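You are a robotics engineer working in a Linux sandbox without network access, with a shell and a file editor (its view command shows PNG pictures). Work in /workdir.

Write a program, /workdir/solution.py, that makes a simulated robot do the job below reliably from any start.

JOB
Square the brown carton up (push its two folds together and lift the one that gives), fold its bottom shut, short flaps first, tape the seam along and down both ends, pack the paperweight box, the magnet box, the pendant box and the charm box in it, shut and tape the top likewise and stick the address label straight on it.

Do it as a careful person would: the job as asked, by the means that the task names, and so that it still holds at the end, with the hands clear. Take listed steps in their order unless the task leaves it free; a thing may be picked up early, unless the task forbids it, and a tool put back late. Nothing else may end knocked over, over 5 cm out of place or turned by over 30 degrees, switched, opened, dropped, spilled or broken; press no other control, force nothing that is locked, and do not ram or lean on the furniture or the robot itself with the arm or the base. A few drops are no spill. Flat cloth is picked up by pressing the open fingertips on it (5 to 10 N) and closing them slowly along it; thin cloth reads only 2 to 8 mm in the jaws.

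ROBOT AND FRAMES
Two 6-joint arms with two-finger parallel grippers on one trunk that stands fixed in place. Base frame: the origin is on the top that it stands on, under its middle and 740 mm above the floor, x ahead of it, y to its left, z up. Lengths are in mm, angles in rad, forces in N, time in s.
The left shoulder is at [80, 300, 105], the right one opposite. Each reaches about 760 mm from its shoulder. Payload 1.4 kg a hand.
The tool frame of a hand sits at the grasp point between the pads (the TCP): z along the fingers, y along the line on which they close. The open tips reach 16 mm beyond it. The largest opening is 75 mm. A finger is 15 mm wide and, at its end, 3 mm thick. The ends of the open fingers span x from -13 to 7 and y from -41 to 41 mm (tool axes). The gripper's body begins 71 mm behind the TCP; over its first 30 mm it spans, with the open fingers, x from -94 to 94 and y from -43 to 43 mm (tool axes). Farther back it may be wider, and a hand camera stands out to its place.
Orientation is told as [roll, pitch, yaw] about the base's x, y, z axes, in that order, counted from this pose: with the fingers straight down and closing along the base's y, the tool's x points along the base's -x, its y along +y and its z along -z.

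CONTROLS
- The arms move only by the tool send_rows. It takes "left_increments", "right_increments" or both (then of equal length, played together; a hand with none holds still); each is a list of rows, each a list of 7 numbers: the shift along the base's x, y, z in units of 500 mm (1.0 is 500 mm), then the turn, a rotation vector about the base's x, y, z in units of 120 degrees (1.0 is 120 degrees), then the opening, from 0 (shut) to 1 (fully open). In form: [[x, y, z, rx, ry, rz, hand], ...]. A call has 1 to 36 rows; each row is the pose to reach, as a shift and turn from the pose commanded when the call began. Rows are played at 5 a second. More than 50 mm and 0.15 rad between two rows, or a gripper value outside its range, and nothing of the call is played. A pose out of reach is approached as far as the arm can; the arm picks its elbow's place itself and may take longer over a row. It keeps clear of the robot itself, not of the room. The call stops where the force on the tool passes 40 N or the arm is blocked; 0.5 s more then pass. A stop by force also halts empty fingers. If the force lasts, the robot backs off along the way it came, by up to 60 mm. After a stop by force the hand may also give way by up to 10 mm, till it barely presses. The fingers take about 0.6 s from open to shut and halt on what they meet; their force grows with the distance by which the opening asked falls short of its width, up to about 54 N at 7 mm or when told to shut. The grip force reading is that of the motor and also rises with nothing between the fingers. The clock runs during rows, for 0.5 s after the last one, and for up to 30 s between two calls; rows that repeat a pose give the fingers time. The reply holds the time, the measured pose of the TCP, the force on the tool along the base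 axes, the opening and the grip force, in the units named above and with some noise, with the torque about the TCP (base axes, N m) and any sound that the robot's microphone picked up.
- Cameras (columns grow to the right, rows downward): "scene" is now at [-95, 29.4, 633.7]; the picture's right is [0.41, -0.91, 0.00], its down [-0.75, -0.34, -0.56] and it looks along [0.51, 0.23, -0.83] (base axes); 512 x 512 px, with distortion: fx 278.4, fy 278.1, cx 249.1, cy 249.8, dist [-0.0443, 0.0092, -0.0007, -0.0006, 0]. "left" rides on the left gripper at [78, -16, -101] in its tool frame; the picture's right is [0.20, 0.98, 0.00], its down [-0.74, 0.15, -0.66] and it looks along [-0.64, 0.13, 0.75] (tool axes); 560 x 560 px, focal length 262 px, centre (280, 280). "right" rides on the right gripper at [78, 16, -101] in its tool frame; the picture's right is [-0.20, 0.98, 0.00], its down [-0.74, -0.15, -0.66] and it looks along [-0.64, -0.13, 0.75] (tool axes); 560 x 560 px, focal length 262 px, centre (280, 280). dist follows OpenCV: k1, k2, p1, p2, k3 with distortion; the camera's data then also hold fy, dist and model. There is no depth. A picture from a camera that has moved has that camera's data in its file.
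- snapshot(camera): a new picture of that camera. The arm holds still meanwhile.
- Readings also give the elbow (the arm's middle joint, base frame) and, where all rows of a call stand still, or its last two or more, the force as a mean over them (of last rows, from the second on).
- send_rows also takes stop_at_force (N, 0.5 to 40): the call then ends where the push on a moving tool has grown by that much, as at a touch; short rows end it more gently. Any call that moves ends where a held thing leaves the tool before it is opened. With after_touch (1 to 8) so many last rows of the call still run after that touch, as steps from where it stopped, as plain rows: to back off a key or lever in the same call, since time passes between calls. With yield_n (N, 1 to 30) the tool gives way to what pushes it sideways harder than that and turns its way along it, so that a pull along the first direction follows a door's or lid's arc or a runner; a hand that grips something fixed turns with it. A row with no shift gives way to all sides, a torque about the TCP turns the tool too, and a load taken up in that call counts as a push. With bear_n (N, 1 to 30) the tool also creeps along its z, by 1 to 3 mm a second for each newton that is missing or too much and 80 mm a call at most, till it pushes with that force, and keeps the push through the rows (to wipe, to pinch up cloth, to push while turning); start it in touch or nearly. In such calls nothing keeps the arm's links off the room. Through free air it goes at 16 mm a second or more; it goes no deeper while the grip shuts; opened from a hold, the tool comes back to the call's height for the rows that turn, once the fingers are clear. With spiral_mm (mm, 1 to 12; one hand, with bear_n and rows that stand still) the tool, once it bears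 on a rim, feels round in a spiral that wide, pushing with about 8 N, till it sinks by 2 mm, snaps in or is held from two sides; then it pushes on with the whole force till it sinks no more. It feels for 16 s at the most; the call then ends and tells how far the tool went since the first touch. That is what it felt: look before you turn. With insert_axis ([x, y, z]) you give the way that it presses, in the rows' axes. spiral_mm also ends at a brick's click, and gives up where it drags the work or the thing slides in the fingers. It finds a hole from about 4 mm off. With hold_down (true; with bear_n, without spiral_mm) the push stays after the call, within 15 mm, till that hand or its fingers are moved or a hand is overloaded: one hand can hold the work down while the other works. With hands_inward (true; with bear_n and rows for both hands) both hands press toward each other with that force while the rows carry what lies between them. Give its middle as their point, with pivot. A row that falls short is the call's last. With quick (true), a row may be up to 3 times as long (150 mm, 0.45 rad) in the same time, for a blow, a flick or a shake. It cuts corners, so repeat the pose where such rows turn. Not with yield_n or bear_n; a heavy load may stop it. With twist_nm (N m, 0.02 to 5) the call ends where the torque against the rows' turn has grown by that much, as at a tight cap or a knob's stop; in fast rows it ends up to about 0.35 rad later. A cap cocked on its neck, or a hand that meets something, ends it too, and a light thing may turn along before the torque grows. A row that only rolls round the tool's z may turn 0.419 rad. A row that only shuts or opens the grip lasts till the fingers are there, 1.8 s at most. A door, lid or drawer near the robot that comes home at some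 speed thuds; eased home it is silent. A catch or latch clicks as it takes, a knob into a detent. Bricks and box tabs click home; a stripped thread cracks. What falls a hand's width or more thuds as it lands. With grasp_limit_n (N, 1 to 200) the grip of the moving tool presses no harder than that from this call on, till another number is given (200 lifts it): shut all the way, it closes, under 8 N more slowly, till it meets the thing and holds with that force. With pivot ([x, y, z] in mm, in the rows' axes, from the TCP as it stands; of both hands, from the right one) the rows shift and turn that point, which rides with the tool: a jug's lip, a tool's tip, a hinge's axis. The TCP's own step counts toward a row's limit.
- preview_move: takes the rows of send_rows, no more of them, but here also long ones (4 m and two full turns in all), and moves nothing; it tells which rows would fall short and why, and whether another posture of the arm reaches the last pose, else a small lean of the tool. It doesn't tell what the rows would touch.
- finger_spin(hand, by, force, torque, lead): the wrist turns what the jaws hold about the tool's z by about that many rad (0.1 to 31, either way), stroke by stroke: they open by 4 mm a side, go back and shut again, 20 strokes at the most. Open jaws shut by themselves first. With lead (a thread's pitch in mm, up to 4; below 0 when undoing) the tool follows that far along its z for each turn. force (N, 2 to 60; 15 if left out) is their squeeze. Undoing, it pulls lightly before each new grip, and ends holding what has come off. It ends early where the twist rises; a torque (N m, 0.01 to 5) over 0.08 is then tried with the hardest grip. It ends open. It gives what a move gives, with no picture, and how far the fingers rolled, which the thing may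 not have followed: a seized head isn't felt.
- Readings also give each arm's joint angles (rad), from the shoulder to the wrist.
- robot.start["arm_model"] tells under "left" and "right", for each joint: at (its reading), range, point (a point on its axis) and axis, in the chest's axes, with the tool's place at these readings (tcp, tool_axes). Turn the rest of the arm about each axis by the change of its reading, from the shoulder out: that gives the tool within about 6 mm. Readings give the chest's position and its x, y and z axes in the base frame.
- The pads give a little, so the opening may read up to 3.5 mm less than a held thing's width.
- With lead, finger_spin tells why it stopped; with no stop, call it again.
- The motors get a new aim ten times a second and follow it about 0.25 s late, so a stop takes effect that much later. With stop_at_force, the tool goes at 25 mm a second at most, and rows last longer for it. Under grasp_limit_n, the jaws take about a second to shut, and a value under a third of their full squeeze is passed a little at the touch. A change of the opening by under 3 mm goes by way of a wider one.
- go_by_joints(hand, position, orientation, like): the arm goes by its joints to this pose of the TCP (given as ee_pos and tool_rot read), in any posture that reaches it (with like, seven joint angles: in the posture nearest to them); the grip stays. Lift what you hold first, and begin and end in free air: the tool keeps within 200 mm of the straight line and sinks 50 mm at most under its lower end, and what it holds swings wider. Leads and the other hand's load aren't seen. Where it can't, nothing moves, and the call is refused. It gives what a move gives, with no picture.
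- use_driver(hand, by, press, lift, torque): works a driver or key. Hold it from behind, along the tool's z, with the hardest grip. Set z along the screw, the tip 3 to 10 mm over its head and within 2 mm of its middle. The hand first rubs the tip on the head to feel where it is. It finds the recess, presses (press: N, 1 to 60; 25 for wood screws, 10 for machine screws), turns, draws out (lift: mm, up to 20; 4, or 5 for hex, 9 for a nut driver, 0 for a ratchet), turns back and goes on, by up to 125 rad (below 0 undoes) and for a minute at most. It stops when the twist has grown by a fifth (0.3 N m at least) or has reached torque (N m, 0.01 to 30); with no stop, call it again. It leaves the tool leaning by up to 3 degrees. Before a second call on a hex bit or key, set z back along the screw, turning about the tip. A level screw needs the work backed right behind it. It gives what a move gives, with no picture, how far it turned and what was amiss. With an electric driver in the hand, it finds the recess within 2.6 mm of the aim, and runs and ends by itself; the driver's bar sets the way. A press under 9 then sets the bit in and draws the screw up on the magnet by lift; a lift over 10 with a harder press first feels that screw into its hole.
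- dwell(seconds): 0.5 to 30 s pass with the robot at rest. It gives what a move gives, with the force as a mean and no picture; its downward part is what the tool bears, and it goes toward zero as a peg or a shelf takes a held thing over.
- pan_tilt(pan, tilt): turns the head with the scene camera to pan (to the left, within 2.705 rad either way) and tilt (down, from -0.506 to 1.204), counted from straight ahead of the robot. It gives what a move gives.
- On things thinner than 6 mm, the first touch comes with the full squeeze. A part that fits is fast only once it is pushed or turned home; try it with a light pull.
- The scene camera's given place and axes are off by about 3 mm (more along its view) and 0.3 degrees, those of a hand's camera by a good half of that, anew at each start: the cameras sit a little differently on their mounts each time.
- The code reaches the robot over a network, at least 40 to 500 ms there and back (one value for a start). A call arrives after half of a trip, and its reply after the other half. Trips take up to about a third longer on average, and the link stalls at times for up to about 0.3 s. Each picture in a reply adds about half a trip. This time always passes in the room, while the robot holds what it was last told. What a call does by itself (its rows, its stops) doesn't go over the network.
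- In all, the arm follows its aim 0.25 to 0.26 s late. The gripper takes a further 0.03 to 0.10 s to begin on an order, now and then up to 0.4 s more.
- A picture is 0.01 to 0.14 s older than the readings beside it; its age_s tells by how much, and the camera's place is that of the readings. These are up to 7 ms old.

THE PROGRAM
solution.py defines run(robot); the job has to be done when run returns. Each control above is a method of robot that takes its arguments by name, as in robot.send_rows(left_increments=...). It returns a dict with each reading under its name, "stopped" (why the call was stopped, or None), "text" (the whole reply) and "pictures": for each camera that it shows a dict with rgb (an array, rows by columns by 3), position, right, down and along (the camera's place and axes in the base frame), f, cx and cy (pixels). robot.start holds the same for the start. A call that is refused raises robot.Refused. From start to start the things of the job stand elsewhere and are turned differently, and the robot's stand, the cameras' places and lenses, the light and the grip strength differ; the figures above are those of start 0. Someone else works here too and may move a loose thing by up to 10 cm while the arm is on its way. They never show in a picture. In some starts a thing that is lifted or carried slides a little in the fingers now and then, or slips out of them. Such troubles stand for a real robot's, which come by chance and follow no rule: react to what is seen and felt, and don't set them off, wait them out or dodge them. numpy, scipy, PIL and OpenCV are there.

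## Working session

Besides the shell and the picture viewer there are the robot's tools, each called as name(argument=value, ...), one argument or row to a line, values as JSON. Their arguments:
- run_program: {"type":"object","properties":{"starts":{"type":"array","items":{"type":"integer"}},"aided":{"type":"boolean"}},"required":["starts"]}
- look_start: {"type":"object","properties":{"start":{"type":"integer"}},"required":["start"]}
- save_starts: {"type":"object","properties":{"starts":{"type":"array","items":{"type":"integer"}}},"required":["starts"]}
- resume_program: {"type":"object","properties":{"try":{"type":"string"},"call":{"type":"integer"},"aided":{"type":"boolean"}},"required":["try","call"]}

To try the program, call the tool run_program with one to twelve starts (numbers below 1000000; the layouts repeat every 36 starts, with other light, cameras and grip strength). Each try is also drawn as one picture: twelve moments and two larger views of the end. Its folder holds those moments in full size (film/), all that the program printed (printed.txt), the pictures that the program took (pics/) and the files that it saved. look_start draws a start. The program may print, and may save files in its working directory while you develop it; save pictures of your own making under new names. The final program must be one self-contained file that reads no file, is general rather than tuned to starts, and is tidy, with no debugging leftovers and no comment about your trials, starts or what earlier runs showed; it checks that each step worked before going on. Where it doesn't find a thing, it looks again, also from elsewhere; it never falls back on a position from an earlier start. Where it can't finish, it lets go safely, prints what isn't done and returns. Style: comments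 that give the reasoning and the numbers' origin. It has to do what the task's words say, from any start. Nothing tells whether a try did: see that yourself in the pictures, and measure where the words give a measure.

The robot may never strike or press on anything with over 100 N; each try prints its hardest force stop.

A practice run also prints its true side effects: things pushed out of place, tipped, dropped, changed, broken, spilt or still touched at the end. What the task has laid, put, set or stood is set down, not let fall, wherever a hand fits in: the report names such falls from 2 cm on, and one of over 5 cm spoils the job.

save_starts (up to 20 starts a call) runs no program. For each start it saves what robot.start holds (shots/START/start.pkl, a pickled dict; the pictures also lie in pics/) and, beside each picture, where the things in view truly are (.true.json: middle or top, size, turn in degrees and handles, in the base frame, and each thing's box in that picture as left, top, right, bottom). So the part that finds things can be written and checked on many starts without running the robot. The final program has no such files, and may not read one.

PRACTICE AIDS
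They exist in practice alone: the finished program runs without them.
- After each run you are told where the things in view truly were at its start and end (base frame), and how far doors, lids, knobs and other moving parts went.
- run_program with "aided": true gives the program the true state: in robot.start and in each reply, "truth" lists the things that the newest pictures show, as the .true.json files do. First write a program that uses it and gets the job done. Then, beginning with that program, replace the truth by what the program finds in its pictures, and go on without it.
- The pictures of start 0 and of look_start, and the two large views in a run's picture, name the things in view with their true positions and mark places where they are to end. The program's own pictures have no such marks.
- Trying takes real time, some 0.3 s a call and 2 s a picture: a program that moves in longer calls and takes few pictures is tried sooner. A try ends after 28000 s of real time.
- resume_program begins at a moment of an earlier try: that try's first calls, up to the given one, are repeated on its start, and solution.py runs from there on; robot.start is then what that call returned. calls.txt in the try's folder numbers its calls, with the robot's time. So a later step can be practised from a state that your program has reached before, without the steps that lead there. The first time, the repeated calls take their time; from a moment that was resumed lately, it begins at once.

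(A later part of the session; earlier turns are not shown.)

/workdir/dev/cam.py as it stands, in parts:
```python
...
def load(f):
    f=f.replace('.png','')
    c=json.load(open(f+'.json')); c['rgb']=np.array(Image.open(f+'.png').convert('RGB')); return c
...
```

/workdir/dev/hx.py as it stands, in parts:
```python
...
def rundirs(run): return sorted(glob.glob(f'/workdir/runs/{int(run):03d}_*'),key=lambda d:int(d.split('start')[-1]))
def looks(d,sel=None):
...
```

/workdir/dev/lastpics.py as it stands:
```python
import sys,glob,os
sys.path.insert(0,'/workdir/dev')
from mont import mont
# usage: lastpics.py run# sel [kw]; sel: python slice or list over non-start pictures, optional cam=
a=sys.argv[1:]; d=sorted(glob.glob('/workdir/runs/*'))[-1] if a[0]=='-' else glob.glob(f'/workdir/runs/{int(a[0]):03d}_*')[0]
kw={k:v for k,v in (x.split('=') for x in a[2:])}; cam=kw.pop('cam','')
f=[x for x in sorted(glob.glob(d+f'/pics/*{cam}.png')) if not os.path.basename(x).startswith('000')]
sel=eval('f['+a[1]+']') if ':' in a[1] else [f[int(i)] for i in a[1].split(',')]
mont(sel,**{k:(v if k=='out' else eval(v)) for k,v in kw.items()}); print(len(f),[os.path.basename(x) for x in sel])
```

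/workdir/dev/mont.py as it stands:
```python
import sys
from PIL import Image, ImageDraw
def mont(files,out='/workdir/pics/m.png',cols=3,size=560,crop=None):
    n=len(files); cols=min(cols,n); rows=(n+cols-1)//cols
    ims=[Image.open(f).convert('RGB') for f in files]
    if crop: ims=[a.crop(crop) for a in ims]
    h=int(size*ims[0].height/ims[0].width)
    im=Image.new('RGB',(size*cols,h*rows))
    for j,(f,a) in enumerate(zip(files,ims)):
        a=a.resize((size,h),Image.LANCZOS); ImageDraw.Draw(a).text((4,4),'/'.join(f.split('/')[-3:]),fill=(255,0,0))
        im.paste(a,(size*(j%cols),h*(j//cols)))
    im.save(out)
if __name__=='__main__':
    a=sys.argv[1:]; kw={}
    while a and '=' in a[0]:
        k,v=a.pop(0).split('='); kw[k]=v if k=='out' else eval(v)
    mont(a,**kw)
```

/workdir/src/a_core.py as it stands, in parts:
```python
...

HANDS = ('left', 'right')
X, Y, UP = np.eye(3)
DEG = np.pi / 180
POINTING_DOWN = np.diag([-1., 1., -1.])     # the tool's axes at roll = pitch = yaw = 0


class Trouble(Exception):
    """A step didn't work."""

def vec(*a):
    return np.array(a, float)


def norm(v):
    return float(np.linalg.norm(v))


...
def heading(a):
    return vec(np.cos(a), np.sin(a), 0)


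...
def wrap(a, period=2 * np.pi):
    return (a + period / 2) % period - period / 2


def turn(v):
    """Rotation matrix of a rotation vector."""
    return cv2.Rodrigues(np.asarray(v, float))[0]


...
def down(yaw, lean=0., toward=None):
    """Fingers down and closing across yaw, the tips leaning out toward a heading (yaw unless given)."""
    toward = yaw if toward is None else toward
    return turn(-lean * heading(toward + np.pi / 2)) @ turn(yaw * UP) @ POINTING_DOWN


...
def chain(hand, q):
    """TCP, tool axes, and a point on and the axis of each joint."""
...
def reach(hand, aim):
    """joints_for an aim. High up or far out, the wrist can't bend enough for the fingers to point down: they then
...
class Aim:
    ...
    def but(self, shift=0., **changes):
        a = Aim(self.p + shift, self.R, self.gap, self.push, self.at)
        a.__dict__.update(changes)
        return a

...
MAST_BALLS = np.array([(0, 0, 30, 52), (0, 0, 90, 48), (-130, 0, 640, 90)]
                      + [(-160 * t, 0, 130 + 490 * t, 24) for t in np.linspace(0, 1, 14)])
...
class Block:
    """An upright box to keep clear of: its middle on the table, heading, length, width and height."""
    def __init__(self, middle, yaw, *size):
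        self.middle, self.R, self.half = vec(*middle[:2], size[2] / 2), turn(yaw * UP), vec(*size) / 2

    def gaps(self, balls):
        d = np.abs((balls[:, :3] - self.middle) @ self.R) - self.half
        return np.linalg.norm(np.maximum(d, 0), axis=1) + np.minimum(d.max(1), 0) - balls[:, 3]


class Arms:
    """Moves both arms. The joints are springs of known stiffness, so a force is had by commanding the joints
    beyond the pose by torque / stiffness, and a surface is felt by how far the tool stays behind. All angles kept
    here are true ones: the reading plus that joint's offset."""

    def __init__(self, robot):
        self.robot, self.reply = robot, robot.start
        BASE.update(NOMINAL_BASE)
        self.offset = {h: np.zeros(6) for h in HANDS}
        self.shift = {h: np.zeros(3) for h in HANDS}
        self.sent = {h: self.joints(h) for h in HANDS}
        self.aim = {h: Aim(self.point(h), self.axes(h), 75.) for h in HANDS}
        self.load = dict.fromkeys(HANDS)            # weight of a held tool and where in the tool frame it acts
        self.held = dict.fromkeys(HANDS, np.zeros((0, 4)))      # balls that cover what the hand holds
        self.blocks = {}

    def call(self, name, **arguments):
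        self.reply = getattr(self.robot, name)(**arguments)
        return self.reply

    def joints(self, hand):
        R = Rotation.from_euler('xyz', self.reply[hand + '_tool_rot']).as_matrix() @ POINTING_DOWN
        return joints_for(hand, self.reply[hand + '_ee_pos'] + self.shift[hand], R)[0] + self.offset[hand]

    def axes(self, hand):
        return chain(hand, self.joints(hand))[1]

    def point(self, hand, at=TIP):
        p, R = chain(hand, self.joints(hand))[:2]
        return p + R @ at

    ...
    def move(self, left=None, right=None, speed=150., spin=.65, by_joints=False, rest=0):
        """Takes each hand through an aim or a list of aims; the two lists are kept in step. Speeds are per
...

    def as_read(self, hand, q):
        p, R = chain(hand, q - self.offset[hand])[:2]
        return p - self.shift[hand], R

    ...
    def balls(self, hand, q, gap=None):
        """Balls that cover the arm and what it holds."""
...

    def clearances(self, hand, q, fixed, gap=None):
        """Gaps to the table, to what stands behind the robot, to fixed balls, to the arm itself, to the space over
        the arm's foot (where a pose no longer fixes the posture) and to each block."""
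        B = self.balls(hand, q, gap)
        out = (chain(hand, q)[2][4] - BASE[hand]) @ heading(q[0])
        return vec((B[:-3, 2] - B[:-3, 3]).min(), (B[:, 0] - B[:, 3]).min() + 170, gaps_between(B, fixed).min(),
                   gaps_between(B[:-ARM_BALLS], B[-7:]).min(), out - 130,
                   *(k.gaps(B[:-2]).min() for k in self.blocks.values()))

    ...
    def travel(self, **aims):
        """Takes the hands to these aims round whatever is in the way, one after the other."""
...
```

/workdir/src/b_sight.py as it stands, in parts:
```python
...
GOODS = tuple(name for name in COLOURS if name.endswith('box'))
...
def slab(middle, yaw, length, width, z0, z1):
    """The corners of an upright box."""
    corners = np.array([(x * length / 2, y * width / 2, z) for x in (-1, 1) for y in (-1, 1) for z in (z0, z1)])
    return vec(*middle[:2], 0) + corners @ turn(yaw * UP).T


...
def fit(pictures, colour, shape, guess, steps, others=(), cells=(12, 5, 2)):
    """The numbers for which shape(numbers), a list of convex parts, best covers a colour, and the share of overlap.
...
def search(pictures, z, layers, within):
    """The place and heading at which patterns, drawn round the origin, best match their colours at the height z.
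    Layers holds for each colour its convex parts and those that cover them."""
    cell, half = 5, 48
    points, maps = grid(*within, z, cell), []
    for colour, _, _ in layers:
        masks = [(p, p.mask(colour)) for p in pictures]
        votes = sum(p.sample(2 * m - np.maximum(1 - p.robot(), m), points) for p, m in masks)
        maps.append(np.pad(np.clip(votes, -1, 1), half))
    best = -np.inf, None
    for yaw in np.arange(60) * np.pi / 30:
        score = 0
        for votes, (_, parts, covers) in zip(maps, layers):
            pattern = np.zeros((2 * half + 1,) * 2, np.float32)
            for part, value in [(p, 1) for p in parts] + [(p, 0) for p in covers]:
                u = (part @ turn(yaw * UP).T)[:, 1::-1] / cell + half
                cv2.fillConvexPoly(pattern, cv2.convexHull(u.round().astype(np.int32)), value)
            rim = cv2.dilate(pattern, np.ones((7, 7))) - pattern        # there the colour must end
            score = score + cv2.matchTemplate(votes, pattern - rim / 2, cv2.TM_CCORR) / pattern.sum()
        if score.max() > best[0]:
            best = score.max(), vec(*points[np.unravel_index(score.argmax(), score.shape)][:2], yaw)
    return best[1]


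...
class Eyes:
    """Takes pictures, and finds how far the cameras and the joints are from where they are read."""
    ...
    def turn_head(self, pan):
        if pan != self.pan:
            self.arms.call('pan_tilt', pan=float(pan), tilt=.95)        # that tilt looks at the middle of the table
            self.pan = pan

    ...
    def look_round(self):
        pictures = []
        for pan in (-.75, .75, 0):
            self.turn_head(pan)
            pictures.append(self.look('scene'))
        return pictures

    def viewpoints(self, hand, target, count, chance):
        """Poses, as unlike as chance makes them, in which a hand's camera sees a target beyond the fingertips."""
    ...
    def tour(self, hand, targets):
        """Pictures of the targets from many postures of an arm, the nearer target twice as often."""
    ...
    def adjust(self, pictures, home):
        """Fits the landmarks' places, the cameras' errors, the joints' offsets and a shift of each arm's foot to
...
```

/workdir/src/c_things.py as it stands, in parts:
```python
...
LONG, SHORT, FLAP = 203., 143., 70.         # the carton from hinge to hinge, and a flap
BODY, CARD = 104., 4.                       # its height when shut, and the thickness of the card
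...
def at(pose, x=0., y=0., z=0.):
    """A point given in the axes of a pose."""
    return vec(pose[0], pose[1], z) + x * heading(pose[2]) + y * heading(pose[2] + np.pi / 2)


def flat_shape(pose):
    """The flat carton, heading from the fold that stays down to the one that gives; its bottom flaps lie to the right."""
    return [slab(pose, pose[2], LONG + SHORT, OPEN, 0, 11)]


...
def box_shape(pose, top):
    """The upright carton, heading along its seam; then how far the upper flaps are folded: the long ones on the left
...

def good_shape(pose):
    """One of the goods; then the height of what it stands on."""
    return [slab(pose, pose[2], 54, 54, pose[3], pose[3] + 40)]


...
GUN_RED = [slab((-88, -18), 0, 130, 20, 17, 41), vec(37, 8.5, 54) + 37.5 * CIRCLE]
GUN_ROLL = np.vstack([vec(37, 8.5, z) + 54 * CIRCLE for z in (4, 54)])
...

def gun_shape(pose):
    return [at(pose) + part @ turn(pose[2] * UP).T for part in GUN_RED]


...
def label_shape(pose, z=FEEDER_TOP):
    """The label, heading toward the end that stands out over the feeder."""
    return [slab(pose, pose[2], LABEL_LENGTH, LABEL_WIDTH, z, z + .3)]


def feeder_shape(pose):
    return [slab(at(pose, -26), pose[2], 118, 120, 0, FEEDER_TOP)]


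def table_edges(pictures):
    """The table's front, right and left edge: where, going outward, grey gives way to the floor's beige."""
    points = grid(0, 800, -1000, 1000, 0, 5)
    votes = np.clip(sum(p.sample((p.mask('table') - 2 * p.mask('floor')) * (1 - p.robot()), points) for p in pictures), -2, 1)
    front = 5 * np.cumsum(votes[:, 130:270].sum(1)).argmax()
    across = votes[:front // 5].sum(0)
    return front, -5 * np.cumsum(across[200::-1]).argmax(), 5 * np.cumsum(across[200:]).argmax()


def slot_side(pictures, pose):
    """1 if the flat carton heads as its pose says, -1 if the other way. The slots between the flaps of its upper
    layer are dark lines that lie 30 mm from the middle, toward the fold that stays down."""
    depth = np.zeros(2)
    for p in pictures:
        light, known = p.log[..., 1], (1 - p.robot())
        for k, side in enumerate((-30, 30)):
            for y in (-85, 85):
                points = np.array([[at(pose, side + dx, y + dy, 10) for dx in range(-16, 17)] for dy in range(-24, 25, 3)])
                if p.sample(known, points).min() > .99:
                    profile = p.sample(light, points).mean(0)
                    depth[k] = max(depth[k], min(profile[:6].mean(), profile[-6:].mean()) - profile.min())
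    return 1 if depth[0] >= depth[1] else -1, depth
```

```bash
cd /workdir; cut -c1-140 runs/074*/log.txt | grep -v ">>" | tail -52; cut -c1-170 runs/079*/log.txt | tail -16; cut -c1-170 runs/077*/log.txt | tail -9
```

```text
   BOX [303. -46.  52.] ex [-96. -27.  -0.] ez [ -0.   0. 100.] th 88 bt=50 ft=44 lt=88 rt=88
 [365]  r at [339.9 -38.2  99.8] off [-1.9 -2.8 -5. ] [-0.8  1.   0.1] F [ 2.3  1.6 15.2] gap 39.7
   BOX [303. -46.  52.] ex [-96. -28.  -0.] ez [ -0.  -0. 100.] th 88 bt=90 ft=90 lt=90 rt=90
   before [-139.   -0.  -49.] [] [ 0.5  0.  -1.3]
   gun in tool [ 49. -14.   5.] [-44.   1.   7.] 89 1
   roller [189.  39.   1.] nose [100.   2.  -2.]
   wall [-109.   -0.  -51.] ['heard: rip'] [-6.1 -2.1 -5. ]
   gun in tool [ 48. -20.   4.] [-46.  -4.   7.] 89 1
   roller [188.  30.  -1.] nose [100.   0.  -3.]
   up [-107.   -0.  -13.] ['heard: rip'] [-7.5 -1.  -7.9]
   4 [-79.  -3.  23.] [] [-3.2  1.8 -8.4]
   top [-84.  -4.  10.] ['heard: rip'] [-4.   1.8 -0.2]
   on [-47.   3.   8.] ['heard: rip, rip'] [-3.1  3.   0.8]
   BOX [303. -46.  52.] ex [-96. -27.  -0.] ez [ -0.   0. 100.] th 88 bt=90 ft=90 lt=90 rt=90
   gun in tool [ 45. -17.   6.] [-50.  -2.   6.] 89 1
   roller [185.  34.   5.] nose [100.   1.  -1.]
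   along [57.  1.  2.] ['heard: rip, rip, rip'] [-5.4  0.8  0.3]
   BOX [303. -46.  52.] ex [-96. -27.  -0.] ez [ -0.   0. 100.] th 88 bt=90 ft=90 lt=90 rt=90
   gun in tool [ 43. -22.   8.] [-51.  -6.   9.] 89 1
   roller [183.  31.   7.] nose [100.   2.  -1.]
 [384]  r at [246.5 -99.6 103.1] off [-10.4 -14.1  -1.7] [-3.3  1.8 -0.3] F [-2.2 -2.9 14. ] gap 29.6
   end [94.  3.  1.] ['heard: rip'] [-4.9  0.6  0.2]
   BOX [303. -46.  52.] ex [-96. -27.  -0.] ez [ -0.   0. 100.] th 88 bt=90 ft=90 lt=90 rt=90
   round [134.  -4. -24.] [] [-4.   0.7 -3.2]
   press [111.   2. -21.] ['heard: rip'] [ 8.6  1.8 -2.5]
   gun in tool [ 39. -20.   8.] [-55.  -5.   9.] 90 1
   roller [179.  32.   7.] nose [100.   1.  -1.]
   down [110.  -1. -76.] ['heard: rip, snap, rip'] [ 5.3  1.6 -1.6]
   42 [110.   2. -81.] [] [ 8.9  2.4 -4.4]
   48 [110.   2. -77.] [] [ 8.7  2.  -3.8]
   54 [113.   0. -69.] ['heard: snap'] [12.3  2.7 -1.2]
   off [140.   0.  43.] [] [ 1.8 -0.8 -5.1]
   BOX [303. -46.  52.] ex [-96. -27.  -0.] ez [ -0.  -0. 100.] th 88 bt=90 ft=90 lt=90 rt=90
   gun in tool [ 42. -20.   8.] [-52.  -4.   9.] 89 1
   roller [182.  32.   6.] nose [100.   1.  -1.]
CHECKPOINT cut call 398 t 578.3
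CHECKPOINT taped call 403 t 588.8
   BOX [303. -46.  52.] ex [-96. -27.  -0.] ez [ -0.  -0. 100.] th 88 bt=90 ft=90 lt=90
   LAB  (array([ 2.,  4., 91.]), 0, 25, array([ 67., 115.])) tip [ 45.  14. 106.] F [2.2 0.7 1.8] gap 0.1 []
   LAB 50 (array([ 3.,  2., 42.]), 1, 23, array([19., 64.])) tip [45. 14. 55.] F [-0.4  0.5  1.9] gap 0.1 []
   LAB 30 (array([ 3.,  2., 22.]), 1, 23, array([ 0., 44.])) tip [45. 14. 34.] F [-0.2 -0.4  1.6] gap 0.1 []
   LAB 21 (array([ 2.,  0., 17.]), 1, 18, array([ 0., 34.])) tip [46. 14. 25.] F [-0.5  1.3  2.7] gap 0.1 []
CHECKPOINT laid call 434 t 621.3
   LAB pressed (array([ 4.,  1., 17.]), 1, 40, array([ 0., 35.])) tip [45. 14. 24.] F [0.5 1.1 1.6] gap 0.1 []
 [438]  r at [266.6 -62.  101.9] off [-2.7 -6.4 -2.9] [-2.   1.1 -0.2] F [1.  1.5 6.2] gap 20.3
   LAB wiped (array([ 4.,  1., 17.]), 0, 40, array([-1., 34.])) tip [45. 14. 24.] F [-0.2  0.1  1.6] gap 0.1 []
CHECKPOINT pinned call 440 t 630.4
   LAB open (array([ 4.,  2., 14.]), -3, 43, array([ 0., 28.])) tip [45. 14. 23.] F [ 1.1 -0.7 -1.4] gap 14.0 []
   LAB out (array([ 7.,  5., 15.]), 4, 15, array([ 0., 30.])) tip [46. 43. 24.] F [ 1.6 -1.6 -3.9] gap 14.0 []
   LAB away (array([8., 7., 2.]), 4, 6, array([0., 5.])) tip [46. 98. 40.] F [ 1.6 -2.  -3. ] gap 14.0 []
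   LAB wiped (array([64., 10.,  0.]), 5, 0, array([0., 0.])) tip [46. 98. 40.] F [ 2.1 -0.3 -1.6] gap 14.0 []
   LAB end (array([65.,  9.,  0.]), 5, 0, array([0., 0.])) tip [46. 98. 40.] F [ 2.5 -1.1 -0.9] gap 14.0 []
   BOX [356. -27.  52.] ex [-96. -29.  -0.] ez [ -0.  -0. 100.] th 88 bt=90 fb=90 ft=90 lt=90
   LAB before ([277.0, 312.0, 75.0], 121.0, 0, [75.0, 76.0]) tip [346. 375.  76.] F [-0.4  0.7  2.4] gap 29.8 []
   LAB at ([277.0, 312.0, 75.0], 121.0, 0, [75.0, 76.0]) tip [307. 350.  75.] F [ 0.2 -0.2 -0.8] gap 29.8 []
CHECKPOINT at call 411 t 601.0
   LAB shut ([277.0, 311.0, 80.0], 121.0, 0, [75.0, 86.0]) tip [306. 352.  74.] F [ 0.3  0.4 -0.6] gap 0.4 []
   LAB 10 ([276.0, 311.0, 84.0], 121.0, 13, [75.0, 94.0]) tip [305. 352.  82.] F [ 0.2  0.7 -2.3] gap 0.4 []
   LAB 25 ([273.0, 313.0, 92.0], 121.0, 24, [75.0, 109.0]) tip [304. 351.  98.] F [-0.5 -2.3 -1.4] gap 0.4 []
   LAB 50 ([273.0, 318.0, 105.0], 123.0, 34, [75.0, 135.0]) tip [305. 351. 122.] F [-1.2  0.5 -1.5] gap 0.4 []
   LAB 90 ([277.0, 323.0, 134.0], 131.0, 44, [92.0, 177.0]) tip [306. 351. 162.] F [ 0.1  0.5 -1. ] gap 0.4 []
CHECKPOINT lifted call 423 t 610.1
```

```bash
cd /workdir; cp -r src /tmp/src_ctx8; python3 - <<'E'
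import re
p='src/a_core.py'; s=open(p).read()
s=s.replace("""HANDS = ('left', 'right')
X, Y, UP = np.eye(3)
""","""HANDS = ('left', 'right')
SIDE = {'left': 1, 'right': -1}
X, Y, UP = np.eye(3)
LEVEL = np.array([1., 1., 0.])
""")
s=s.replace('''def vec(*a):''','''def check(condition, what):
    if not condition:
        raise Trouble(what)


def vec(*a):''')
s=s.replace('''        self.middle, self.R, self.half = vec(*middle[:2], size[2] / 2), turn(yaw * UP), vec(*size) / 2

''','''        self.middle, self.R, self.half = vec(*middle[:2], size[2] / 2), turn(yaw * UP), vec(*size) / 2

    @staticmethod
    def around(parts, yaw):
        points = np.vstack(parts) @ turn(yaw * UP)
        low, high = points.min(0), points.max(0)
        return Block(turn(yaw * UP) @ (low + high) / 2, yaw, *(high - low)[:2], high[2])

    def floor(self):
        """Points all over its footprint, as balls without a radius."""
        steps = np.linspace(-1, 1, 13)
        return np.c_[(self.middle + vec(*[(x, y, -1) for x in steps for y in steps]) * self.half @ self.R.T), np.zeros(169)]

''')
s=s.replace('''        self.blocks = {}

    def call(self, name, **arguments):
        self.reply = getattr(self.robot, name)(**arguments)
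        return self.reply
''','''        self.blocks = {}
        self.sounds = []

    def call(self, name, **arguments):
        self.reply = getattr(self.robot, name)(**arguments)
        for line in self.reply['text'].split('\\n'):
            if line.startswith('heard:'):
                self.sounds += line[6:].replace(',', ' ').split()
        return self.reply

    def heard(self):
        """The sounds since this was last asked."""
        sounds, self.sounds = self.sounds, []
        return sounds
''')
s=s.replace('''    def as_read(self, hand, q):''','''    def follow(self, *stages, **options):
        """move, through stages that each hold an aim for every hand that takes part."""
        self.move(**{h: [stage[h] for stage in stages] for h in stages[0]}, **options)

    def settle(self, along=np.ones(3), speed=80, **aims):
        """Goes to the aims, then on by what friction and sag have left of the way. Returns those additions."""
        self.move(**aims, speed=speed)
        extra = {h: along * np.clip(a.p - self.point(h, a.at), -20, 20) for h, a in aims.items()}
        self.move(**{h: a.but(extra[h]) for h, a in aims.items()}, speed=speed)
        return extra

    def as_read(self, hand, q):''')
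s=s.replace('''    def clearances(self, hand, q, fixed, gap=None):''','''    def clearances(self, hand, q, fixed, gap=None, touching=()):''')
s=s.replace('''*(k.gaps(B[:-2]).min() for k in self.blocks.values()))''','''*(k.gaps(B[:-2]).min() for name, k in self.blocks.items() if name not in touching))

    def crowding(self, *stages, touching=()):
        """How ill the arms fit into these stages: the sum of the squares by which each clearance, and the joints'
        margin at 200 mm per rad, falls short of 25 mm. A lean that the reach forces on a hand counts likewise."""
        total = 0
        for stage in stages:
            postures = {h: reach(h, stage[h]) if h in stage else (self.joints(h), 1) for h in HANDS}
            for h, aim in stage.items():
                (q, margin), other = postures[h], HANDS[h == 'left']
                fixed = np.vstack([MAST_BALLS, self.balls(other, postures[other][0], stage.get(other, self.aim[other]).gap)])
                room = np.r_[200 * margin, 25 - 100 * norm(chain(h, q)[1] - aim.R), self.clearances(h, q, fixed, aim.gap, touching)]
                total += (np.maximum(25 - room, 0) ** 2 + 10 * np.minimum(room, 0) ** 2).sum()
        return total''')
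open(p,'w').write(s)
E
sed -i 's/return \[slab(pose, pose\[2\], LONG + SHORT, OPEN, 0, 11)\]/return [slab(pose, pose[2], FLAT, OPEN, 0, 11)]/; s/^OPEN = BODY + 2 \* FLAP - 3 .*/FLAT, OPEN = 339., 241.                     # from fold to fold when flat; its height with the flaps of both ends open/' src/c_things.py
python3 - <<'E'
import json,glob
for s in (0,13):
    T=json.load(open(f'/workdir/shots/{s}/pics/000_right.true.json'))
    T=T if isinstance(T,list) else T['things']
    print([(t['name'],t.get('centre'),t.get('yaw')) for t in T if 'carton' not in t['name']])
E
ls runs/074*/pics | tail -12
```

```text
[('paperweight box', [282.0, -10.0, 28.0], -160.0), ('magnet box', [186.0, -39.0, 28.0], -168.0), ('pendant box', [310.0, -106.0, 28.0], -165.0), ('charm box', [214.0, -135.0, 28.0], -157.0), ('address label', [318.0, 682.0, 75.0], 81.0), ('goods board', [248.0, -72.0, 4.0], -163.0), ('red tape gun', [175.0, 523.0, 29.0], 176.0)]
[('paperweight box', [182.0, -502.0, 28.0], -129.0), ('magnet box', [115.0, -576.0, 28.0], -137.0), ('pendant box', [257.0, -568.0, 28.0], -134.0), ('charm box', [190.0, -643.0, 28.0], -126.0), ('address label', [277.0, 312.0, 75.0], 121.0), ('label feeder', [254.0, 299.0, 38.0], 121.0), ('red tape gun', [208.0, 115.0, 29.0], -175.0)]
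449_left.json
449_left.png
453_scene.json
453_scene.png
456_left.json
456_left.png
464_scene.json
464_scene.png
465_left.json
465_left.png
470_left.json
470_left.png
```

```bash
cd /workdir; python3 dev/lastpics.py 74 -12: cols=4 size=400
```

```text
14 ['433_scene.png', '437_left.png', '439_left.png', '444_scene.png', '445_left.png', '448_scene.png', '449_left.png', '453_scene.png', '456_left.png', '464_scene.png', '465_left.png', '470_left.png']
```

View /workdir/pics/m.png

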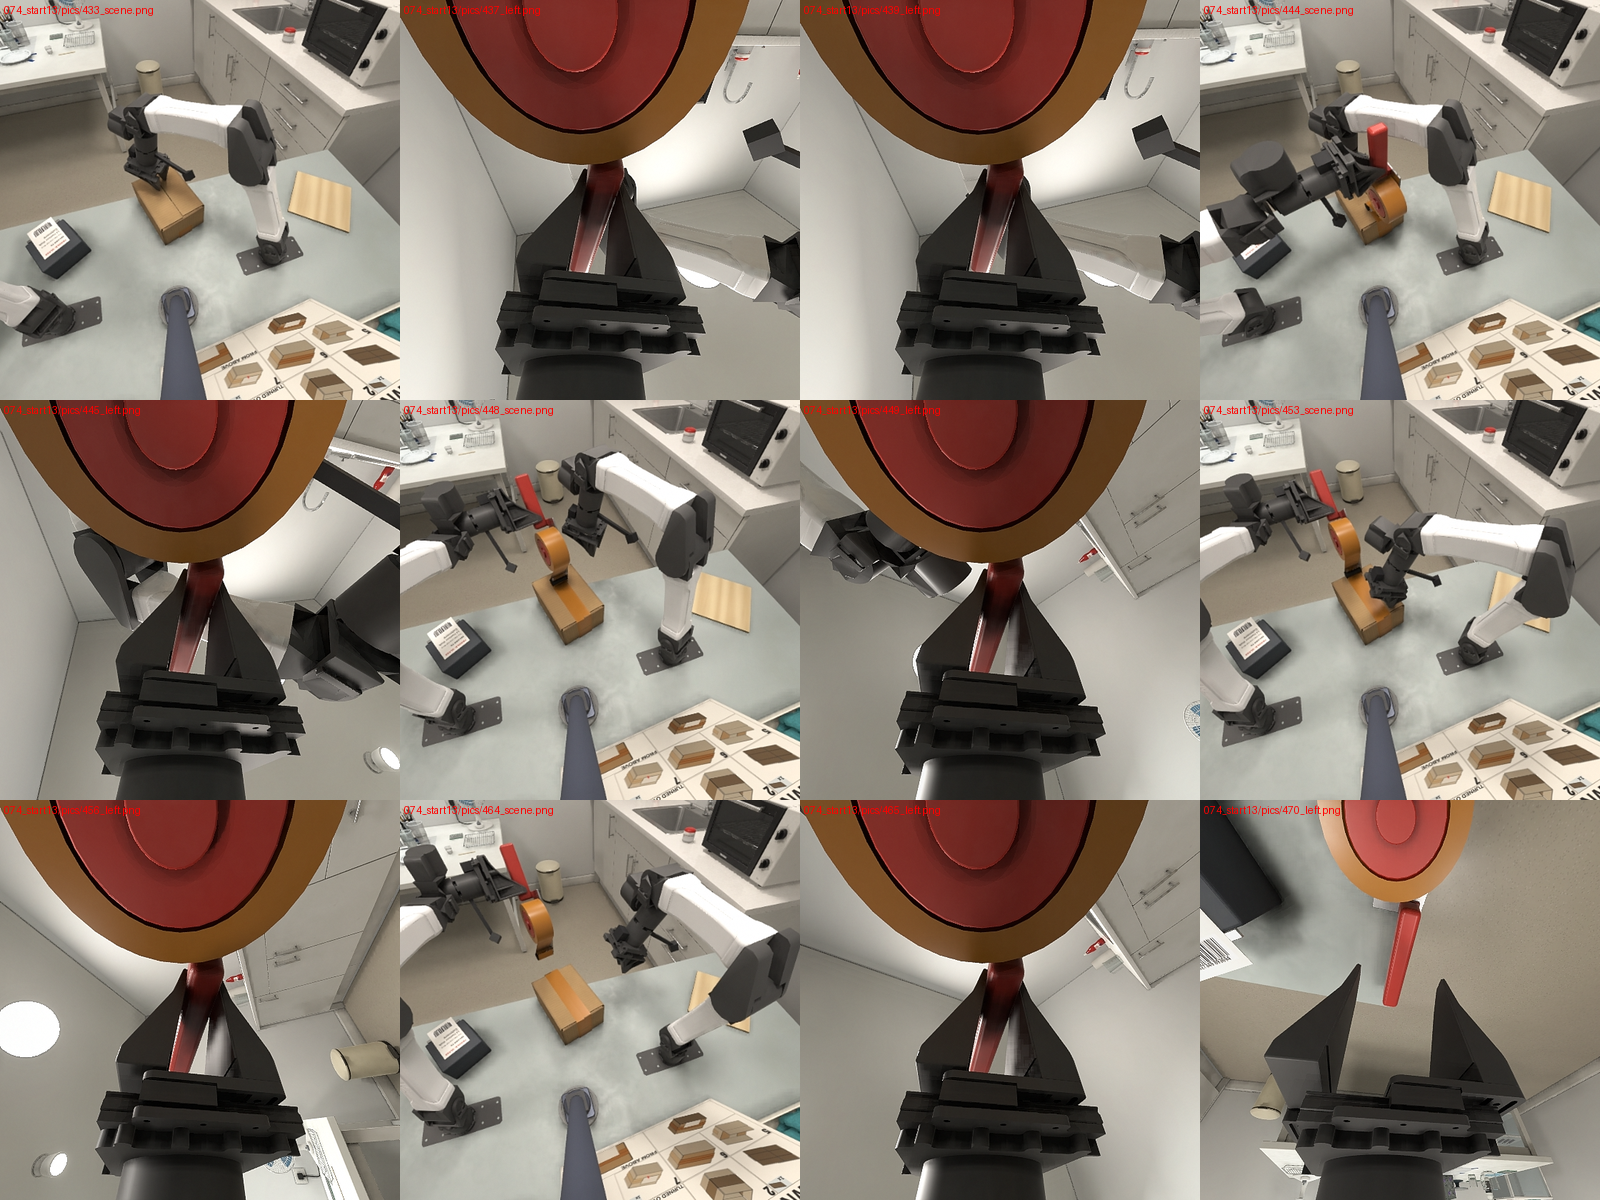

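```bash
cd /workdir; python3 - <<'E'
p='src/c_things.py'; s=open(p).read()
s=s.replace('''def good_shape(pose):
    """One of the goods; then the height of what it stands on."""
    return [slab(pose, pose[2], 54, 54, pose[3], pose[3] + 40)]
''','''def good_shape(pose):
    return [slab(pose, pose[2], 54, 54, 8, 48)]
''')
s=s.replace('''def gun_shape(pose):
    return [at(pose) + part @ turn(pose[2] * UP).T for part in GUN_RED]
''','''def gun_shape(pose, parts=GUN_RED):
    return [at(pose) + part @ turn(pose[2] * UP).T for part in parts]


def gun_bulk(pose):
    return gun_shape(pose, GUN_RED + [GUN_ROLL, slab((125, -35), 0, 58, 56, 2, 56)])
''')
s=s.replace('''def table_edges(pictures):''','''def label_bulk(pose):
    return label_shape(pose) + feeder_shape(pose)


class Kind:
    """How a thing is recognised: the colour and shape that are compared, the change of each of the pose's numbers
    that moves its outline by 1 mm, the turn after which it looks the same, and all that it fills."""

    def __init__(self, colour, shape, steps, symmetry, bulk=None, least=.7, cells=(12, 5, 2)):
        self.colour, self.shape, self.steps, self.symmetry = colour, shape, (1, 1, *steps), symmetry
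        self.bulk, self.least, self.cells = bulk or shape, least, cells


ON_FLAPS = BODY + FLAP
KINDS = {'flat': Kind('card', flat_shape, (.006,), np.pi, least=.8),
         'tube': Kind('card', tube_shape, (.006, .008), np.pi, least=.85),
         'upturned': Kind('card', lambda pose: box_shape(pose, ON_FLAPS), (.008, .02, .02, .02), np.pi, least=.85),
         'upright': Kind('card', lambda pose: box_shape(pose, BODY), (.008, .02, .02, .02), np.pi, least=.85),
         'gun': Kind('red', gun_shape, (.008,), 2 * np.pi, gun_bulk, least=.55),
         'label': Kind('white', label_shape, (.02,), 2 * np.pi, label_bulk, least=.55, cells=(8, 4, 2)),
         'board': Kind('wood', board_shape, (.008,), np.pi / 2, least=.55),
         **{name: Kind(name, good_shape, (.03,), np.pi / 2, least=.6, cells=(8, 4, 2)) for name in GOODS}}


def table_edges(pictures):''')
s=s.replace("return 1 if depth[0] >= depth[1] else -1, depth","return 1 if depth[0] >= depth[1] else -1")
open(p,'w').write(s)
E
cat > src/d_bench.py <<'E'


# ---------------------------------------------------------------- the bench

PARK = {h: Aim((330, SIDE[h] * 420, 230), down(SIDE[h] * .4, .6)) for h in HANDS}       # out of the head's view of the work
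FEET = [Block(NOMINAL_BASE[h], 0, 92, 200, 20) for h in HANDS] + [Block((0, 0), 0, 104, 104, 20)]


class Bench:
    """The robot, and where the things on the table were last seen."""

    def __init__(self, robot):
        self.arms = Arms(robot)
        self.eyes = Eyes(self.arms)
        self.pose, self.home = {}, {}       # home: where a thing that was moved out of its place belongs
        self.form = 'flat'                  # of the carton
        self.table = 600, -1000, 1000       # its front, right and left edge
        self.packed = []
        self.carrying = None                # hand, thing, and the aim at which it was picked up

    def kind(self, name):
        return KINDS[self.form if name == 'carton' else name]

    def note(self, name, pose):
        self.pose[name] = np.array(pose, float)
        self.arms.blocks[name] = Block.around(self.kind(name).bulk(pose), pose[2])

    def forget(self, name):
        self.pose.pop(name, None)
        self.arms.blocks.pop(name, None)

    def room(self, block, but):
        """The gap between a block and the nearest foot or other thing."""
        others = FEET + [b for name, b in self.arms.blocks.items() if name != but]
        return min(b.gaps(block.floor()).min() for b in others)

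    def look(self, camera, toward):
        if camera == 'scene':
            self.eyes.turn_head(.75 * np.sign(toward[1]) * (abs(toward[1]) > 330))
        return self.eyes.look(camera)

    def match(self, name, pictures, guess):
        """Fits a thing to pictures. Things that stand on it, or could be taken for it, are left out."""
        kind = self.kind(name)
        unclear = {'card': ('board', 'gun', *GOODS), 'wood': ('carton', *GOODS), 'red': ('magnet box',),
                   'magnet box': ('gun',)}.get(kind.colour, ())
        others = [part for n in unclear if n in self.pose for part in self.kind(n).bulk(self.pose[n])]
        return fit(pictures, kind.colour, kind.shape, guess, kind.steps, others, kind.cells)

    def hunt(self, name, pictures):
        """The best fit of a thing anywhere on the table."""
        kind, (front, right, left) = self.kind(name), self.table
        known = self.pose.get(name, np.zeros(3))
        origin = np.r_[0, 0, 0, known[3:]]
        parts = kind.shape(origin)
        layers = [(kind.colour, parts, [])] + [('dark', feeder_shape(origin), parts)] * (name == 'label')
        top = np.vstack(parts)[:, 2].max()
        guesses = search(pictures, top if top < 100 else top / 2, layers, (0, front + 60, right - 30, left + 30))
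        if top > 100:       # a tall thing's outline on a level says little about its heading
            guesses = [guesses[0] + vec(0, 0, k * np.pi / 4) for k in range(4)]
        pose, overlap = max((self.match(name, pictures, np.r_[g, known[3:]]) for g in guesses), key=lambda m: m[1])
        pose[2] = known[2] + wrap(pose[2] - known[2], kind.symmetry)
        return pose, overlap

    def find(self, name, pictures=()):
        """Searches for a thing: in these pictures, then with the free hands elsewhere and through their cameras."""
        chance = np.random.default_rng(2)
        for attempt in range(4):
            if pictures:
                pose, overlap = self.hunt(name, pictures)
                if overlap > self.kind(name).least - .05 * attempt:
                    return self.note(name, pose)
            check(attempt < 3, f'the {name} is not to be seen')
            pictures = []
            for h in HANDS:
                if self.carrying and self.carrying[0] == h:
                    continue
                target = at(self.pose[name]) if name in self.pose and attempt < 2 else vec(250, SIDE[h] * 250 * attempt, 0)
                try:
                    for _, aim in self.eyes.viewpoints(h, target, attempt, chance) if attempt else ():
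                        self.arms.travel(**{h: aim})
                        pictures.append(self.eyes.look(h))
                    self.arms.travel(**{h: PARK[h]})
                except Trouble:
                    pass
            pictures += self.eyes.look_round()

    def see(self, name, *cameras):
        """The pose of a thing, from a new look with the head and these hands."""
        pictures = [self.look(c, self.pose[name]) for c in ('scene', *cameras)]
        pose, overlap = self.match(name, pictures, self.pose[name])
        if overlap > self.kind(name).least:
            self.note(name, pose)
        else:
            self.find(name, pictures)
        return self.pose[name]

    def box(self):
        """The middle of the standing carton's top, its heading, and unit vectors along and across its seam."""
        x, y, a = self.pose['carton'][:3]
        return vec(x, y, BODY if self.form == 'upright' else ON_FLAPS), a, heading(a), heading(a + np.pi / 2)

    def expect_flaps(self, long, short):
        self.note('carton', np.r_[self.pose['carton'][:3], long * DEG, long * DEG, short * DEG])

    def work_y(self):
        """The carton is worked on a little right of the middle, which suits the left hand's taping, but 140 mm
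        (its half diagonal and a margin) from the things on either side."""
        spans = [(b.floor()[:, 1].min(), b.floor()[:, 1].max()) for n, b in self.arms.blocks.items() if n != 'carton']
        right = max([-400] + [high for low, high in spans if low + high < 0])
        left = min([400] + [low for low, high in spans if low + high > 0])
        return float(np.clip(-30, right + 140, left - 140))


def get_bearings(bench):
    """Finds the things, then uses them as landmarks to learn where the cameras and the fingertips truly are."""
    arms, eyes = bench.arms, bench.eyes
    rest = {h: arms.joints(h) for h in HANDS}
    arms.blocks['unknown'] = Block((300, 0), 0, 440, 1700, 80)
    pictures = eyes.look_round()
    arms.move(**{h: arms.aim[h].but(50 * UP) for h in HANDS})
    arms.travel(**PARK)
    pictures += eyes.look_round()
    bench.table = table_edges(pictures)
    for name in ('gun', 'label', *GOODS, 'board', 'carton'):
        bench.find(name, pictures)
    if slot_side(pictures, bench.pose['carton']) < 0:
        bench.note('carton', bench.pose['carton'] + vec(0, 0, np.pi))
    for h in HANDS:
        pictures += eyes.tour(h, [at(bench.pose['board'], z=40), at(bench.pose['gun'], 37, 8, 45)])
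        arms.travel(**{h: PARK[h]})
    check(eyes.adjust(pictures, rest) < 1.5, 'the pictures do not agree with the readings of the arms')
    del arms.blocks['unknown']
    for name in ('gun', 'label', *GOODS, 'board', 'carton'):
        pose, overlap = bench.match(name, pictures[:6], bench.pose[name])
        bench.note(name, pose)
E
python3 - <<'E'
p='/workdir/src/b_sight.py'; s=open(p).read()
s=s.replace('''    """The place and heading at which patterns, drawn round the origin, best match their colours at the height z.
    Layers holds''','''    """The places and headings at which patterns, drawn round the origin, best match their colours at the height z.
    Layers holds''')
s=s.replace('''    best = -np.inf, None
    for yaw in np.arange(60) * np.pi / 30:
        score = 0
''','''    yaws, scores = np.arange(60) * np.pi / 30, []
    for yaw in yaws:
        score = 0
''')
s=s.replace('''        if score.max() > best[0]:
            best = score.max(), vec(*points[np.unravel_index(score.argmax(), score.shape)][:2], yaw)
    return best[1]
''','''        scores.append(score)
    scores, found = np.array(scores), []
    for _ in range(3):
        k, i, j = np.unravel_index(scores.argmax(), scores.shape)
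        found.append(vec(*points[i, j, :2], yaws[k]))
        scores[:, max(i - 10, 0):i + 11, max(j - 10, 0):j + 11] = -9       # the next lies at least 50 mm away
    return found
''')
open(p,'w').write(s)
E
cat > dev/t4.py <<'E'
from hx import *
def err(x,t,per=2*np.pi): return (np.r_[x[:2]-t[:2],wrap(x[2]-t[2],per)/DEG]).round().astype(int).tolist()
for d in rundirs(80):
    s=int(d.split('start')[-1]); P=looks(d,lambda m:m['camera']=='scene'); T=P[-1].all
    class R: start=pickle.load(open(f'/workdir/shots/{s}/start.pkl','rb'))
    b=Bench(R); b.table=table_edges(P); t0=time.time(); print(s,len(P),b.table,end=' ')
    for n in ('gun','label',*GOODS,'board','carton'):
        x,m=b.hunt(n,P); b.note(n,x); k={'gun':'red tape gun','label':'address label','board':'goods board','carton':'inside'}.get(n,n)
        if k not in T: continue
        t=T[k]; a=t['yaw']*DEG
        if n=='carton': x[2]+=np.pi*(slot_side(P,x)<0); tt=np.r_[(vec(*t['top'][:2],0)-45.5*heading(a-np.pi/2)+70*heading(a))[:2],a]
        else: tt=vec(*t['centre'][:2],a-np.pi/2*(n=='label'))
        print(n[:3],err(x,tt,2*np.pi if n=='carton' else b.kind(n).symmetry),round(m,2),end=' ')
    print(round(time.time()-t0,1))
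E
cd dev; python3 t4.py
```

```text
0 6 (np.int64(395), np.int64(-365), np.int64(925)) gun [3, -3, 0] 0.86 lab [2, 0, -1] 0.72 pap [0, 0, -3] 0.88 mag [-1, 0, -1] 0.95 pen [-1, 0, -1] 0.94 cha [1, 0, -2] 0.84 boa [-1, 0, -1] 0.92 car [1, 1, -1] 0.97 6.1
1 6 (np.int64(445), np.int64(-365), np.int64(915)) gun [0, -7, 1] 0.83 lab [-1, -6, -1] 0.74 pap [0, 0, 0] 0.86 mag [0, 0, 2] 0.94 pen [-4, 1, 2] 0.82 cha [2, 0, -4] 0.82 boa [0, 0, 1] 0.83 car [-2, 3, 0] 0.96 5.6
3 6 (np.int64(390), np.int64(-760), np.int64(525)) gun [-4, 5, 1] 0.79 lab [-23, -882, -62] 0.77 pap [-3, 8, 8] 0.79 mag [-5, 7, -1] 0.93 pen [-6, 11, 3] 0.85 cha [-4, 1, 2] 0.93 boa [-8, 7, 0] 0.84 car [-7, 6, 0] 0.95 5.2
10 3 (np.int64(445), np.int64(-920), np.int64(375)) gun [0, -1, 1] 0.84 lab [-1, -2, 0] 0.84 pap [-3, 1, -1] 0.82 mag [-4, 4, 2] 0.88 pen [-3, 1, 2] 0.91 cha [-2, 2, 2] 0.82 boa [-3, 1, 0] 0.87 car [-4, 0, 0] 0.96 2.8
13 6 (np.int64(395), np.int64(-780), np.int64(515)) gun [1, -7, 0] 0.82 lab [3, -6, 0] 0.82 pap [4, -10, -3] 0.9 mag [3, -11, 1] 0.84 pen [2, -10, 3] 0.85 cha [5, -16, -4] 0.83 boa [3, -10, 0] 0.81 car [4, -5, 0] 0.95 5.1
16 6 (np.int64(450), np.int64(-935), np.int64(370)) gun [3, -5, 0] 0.84 lab [1, -3, 180] 0.84 pap [3, -15, -4] 0.85 mag [3, -14, 2] 0.88 pen [1, -12, 1] 0.94 cha [3, -13, -5] 0.85 boa [2, -11, 0] 0.85 car [2, -8, -1] 0.97 5.2
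17 6 (np.int64(495), np.int64(-370), np.int64(920)) gun [-1, -5, 0] 0.8 lab [-1, -3, -1] 0.74 pap [-1, -2, -1] 0.85 mag [-3, -2, 1] 0.89 pen [-3, -3, -1] 0.89 cha [-2, -3, -2] 0.84 boa [-3, -2, 0] 0.88 car [-1, 0, -1] 0.96 5.3
18 6 (np.int64(400), np.int64(-370), np.int64(930)) gun [2, 2, 1] 0.87 lab [3, 5, 0] 0.9 pap [3, 0, -1] 0.85 mag [3, 0, 0] 0.96 pen [2, 0, 1] 0.94 cha [7, 0, 0] 0.79 boa [2, 1, 0] 0.9 car [3, 3, 0] 0.98 5.2
22 6 (np.int64(445), np.int64(-915), np.int64(380)) gun [0, 4, 0] 0.84 lab [1, 4, -180] 0.84 pap [0, 5, -2] 0.76 mag [1, 7, -2] 0.87 pen [1, 6, 0] 0.93 cha [2, 4, -11] 0.73 boa [0, 6, 0] 0.88 car [-3, 4, -1] 0.97 5.7
29 6 (np.int64(445), np.int64(-920), np.int64(380)) gun [0, 3, 0] 0.75 lab [3, 7, 0] 0.77 pap [-1, 1, -4] 0.7 mag [-1, 3, -1] 0.85 pen [-1, 3, -3] 0.54 cha [7, -6, -8] 0.75 boa [-1, 3, 1] 0.78 car [-3, 1, -1] 0.95 5.6
32 6 (np.int64(440), np.int64(-925), np.int64(370)) gun [-1, -4, 0] 0.85 lab [-3, -5, 0] 0.85 pap [1, -7, 1] 0.76 mag [1, -4, 0] 0.86 pen [-1, -1, -2] 0.86 cha [0, -3, 7] 0.81 boa [-2, -3, 0] 0.85 car [1, -4, -1] 0.97 6.3
34 6 (np.int64(395), np.int64(-365), np.int64(915)) gun [-49, -48, -115] 0.89 lab [-4, -4, 0] 0.81 pap [-2, 2, -3] 0.87 mag [-2, 2, -1] 0.93 pen [-3, 2, 0] 0.93 cha [-1, 0, 2] 0.85 boa [-3, 2, 0] 0.87 car [-4, 4, -1] 0.95 6.0
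```

```bash
cd /workdir; python3 - <<'E'
p='src/d_bench.py'; s=open(p).read()
old=s[s.index("        guesses = search("):s.index("    def find(self")]
new='''        for guess in search(pictures, top if top < 100 else top / 2, layers, (0, front + 60, right - 30, left + 30)):
            turns = range(4 if top > 100 else 1)        # a tall thing's outline on a level says little about its heading
            pose, overlap = max((self.match(name, pictures, np.r_[guess + k * np.pi / 4 * UP, known[3:]]) for k in turns),
                                key=lambda match: match[1])
            if overlap > least:
                pose[2] = known[2] + wrap(pose[2] - known[2], kind.symmetry)
                self.note(name, pose)
                return True
        return False

'''
s=s.replace(old,new).replace('''    def hunt(self, name, pictures):
        """The best fit of a thing anywhere on the table."""''','''    def hunt(self, name, pictures, least):
        """Whether these pictures show a thing anywhere on the table; its pose is noted."""''')
s=s.replace('''            if pictures:
                pose, overlap = self.hunt(name, pictures)
                if overlap > self.kind(name).least - .05 * attempt:
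                    return self.note(name, pose)
''','''            if pictures and self.hunt(name, pictures, self.kind(name).least - .04 * attempt):
                return
''')
open(p,'w').write(s)
p='src/c_things.py'; s=open(p).read()
s=s.replace("np.pi / 2, least=.6, cells","np.pi / 2, least=.5, cells"); open(p,'w').write(s)
E
sed -i 's/x,m=b.hunt(n,P); b.note(n,x);/m=b.hunt(n,P,b.kind(n).least); x=b.pose[n];/; s/,round(m,2),end/,end/; s/print(s,len(P),b.table,end/print(s,end/' dev/t4.py; cd dev; python3 t4.py
```

```text
0 gun [3, -3, 0] lab [2, 0, -1] pap [0, 0, -3] mag [-1, 0, -1] pen [-1, 0, -1] cha [1, 0, -2] boa [-1, 0, -1] car [1, 1, -1] 3.8
1 gun [0, -7, 1] lab [-1, -6, -1] pap [0, 0, 0] mag [0, 0, 2] pen [-4, 1, 2] cha [2, 0, -4] boa [0, 0, 1] car [-2, 3, -1] 2.7
3 gun [-4, 5, 1] lab [-4, 7, 0] pap [-3, 8, 8] mag [-5, 7, -1] pen [-6, 11, 3] cha [-4, 1, 2] boa [-8, 7, 0] car [-7, 6, 0] 2.9
10 gun [0, -1, 1] lab [-1, -2, 0] pap [-3, 1, -1] mag [-4, 4, 2] pen [-3, 1, 3] cha [-2, 2, 2] boa [-3, 1, 0] car [-4, 0, 0] 1.9
13 gun [1, -7, 0] lab [3, -6, 0] pap [4, -10, -3] mag [3, -11, 1] pen [2, -10, 3] cha [5, -16, -4] boa [3, -10, 0] car [4, -5, 0] 3.1
16 gun [3, -5, 0] lab [1, -3, 0] pap [3, -15, -4] mag [3, -14, 2] pen [1, -12, 1] cha [3, -13, -5] boa [2, -11, 0] car [2, -8, -1] 3.1
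17 gun [-1, -5, 0] lab [-1, -3, -1] pap [-1, -2, -1] mag [-3, -2, 1] pen [-3, -3, -1] cha [-2, -3, -2] boa [-3, -2, 0] car [-1, 1, -1] 3.3
18 gun [2, 2, 1] lab [3, 5, 0] pap [3, 0, -1] mag [3, 0, 0] pen [2, 0, 1] cha [7, 0, 0] boa [2, 1, 0] car [3, 3, 0] 2.7
22 gun [0, 4, 0] lab [1, 4, 0] pap [0, 5, -2] mag [1, 7, -2] pen [1, 6, 0] cha [2, 4, -11] boa [0, 6, 0] car [-3, 4, -1] 3.1
29 gun [0, 3, 0] lab [3, 7, 0] pap [-1, 1, -4] mag [-1, 3, -1] pen [-1, 3, -3] cha [7, -6, -8] boa [-1, 3, 0] car [-3, 1, -1] 3.4
32 gun [-1, -4, 0] lab [-3, -5, 0] pap [1, -7, 1] mag [1, -4, 0] pen [-1, -1, -2] cha [0, -3, 7] boa [-2, -3, 0] car [1, -4, -1] 3.1
34 gun [-2, -2, 0] lab [-4, -4, 0] pap [-2, 2, -3] mag [-2, 2, -1] pen [-3, 2, 0] cha [-1, 0, 2] boa [-3, 2, 0] car [-4, 4, -1] 2.6
```

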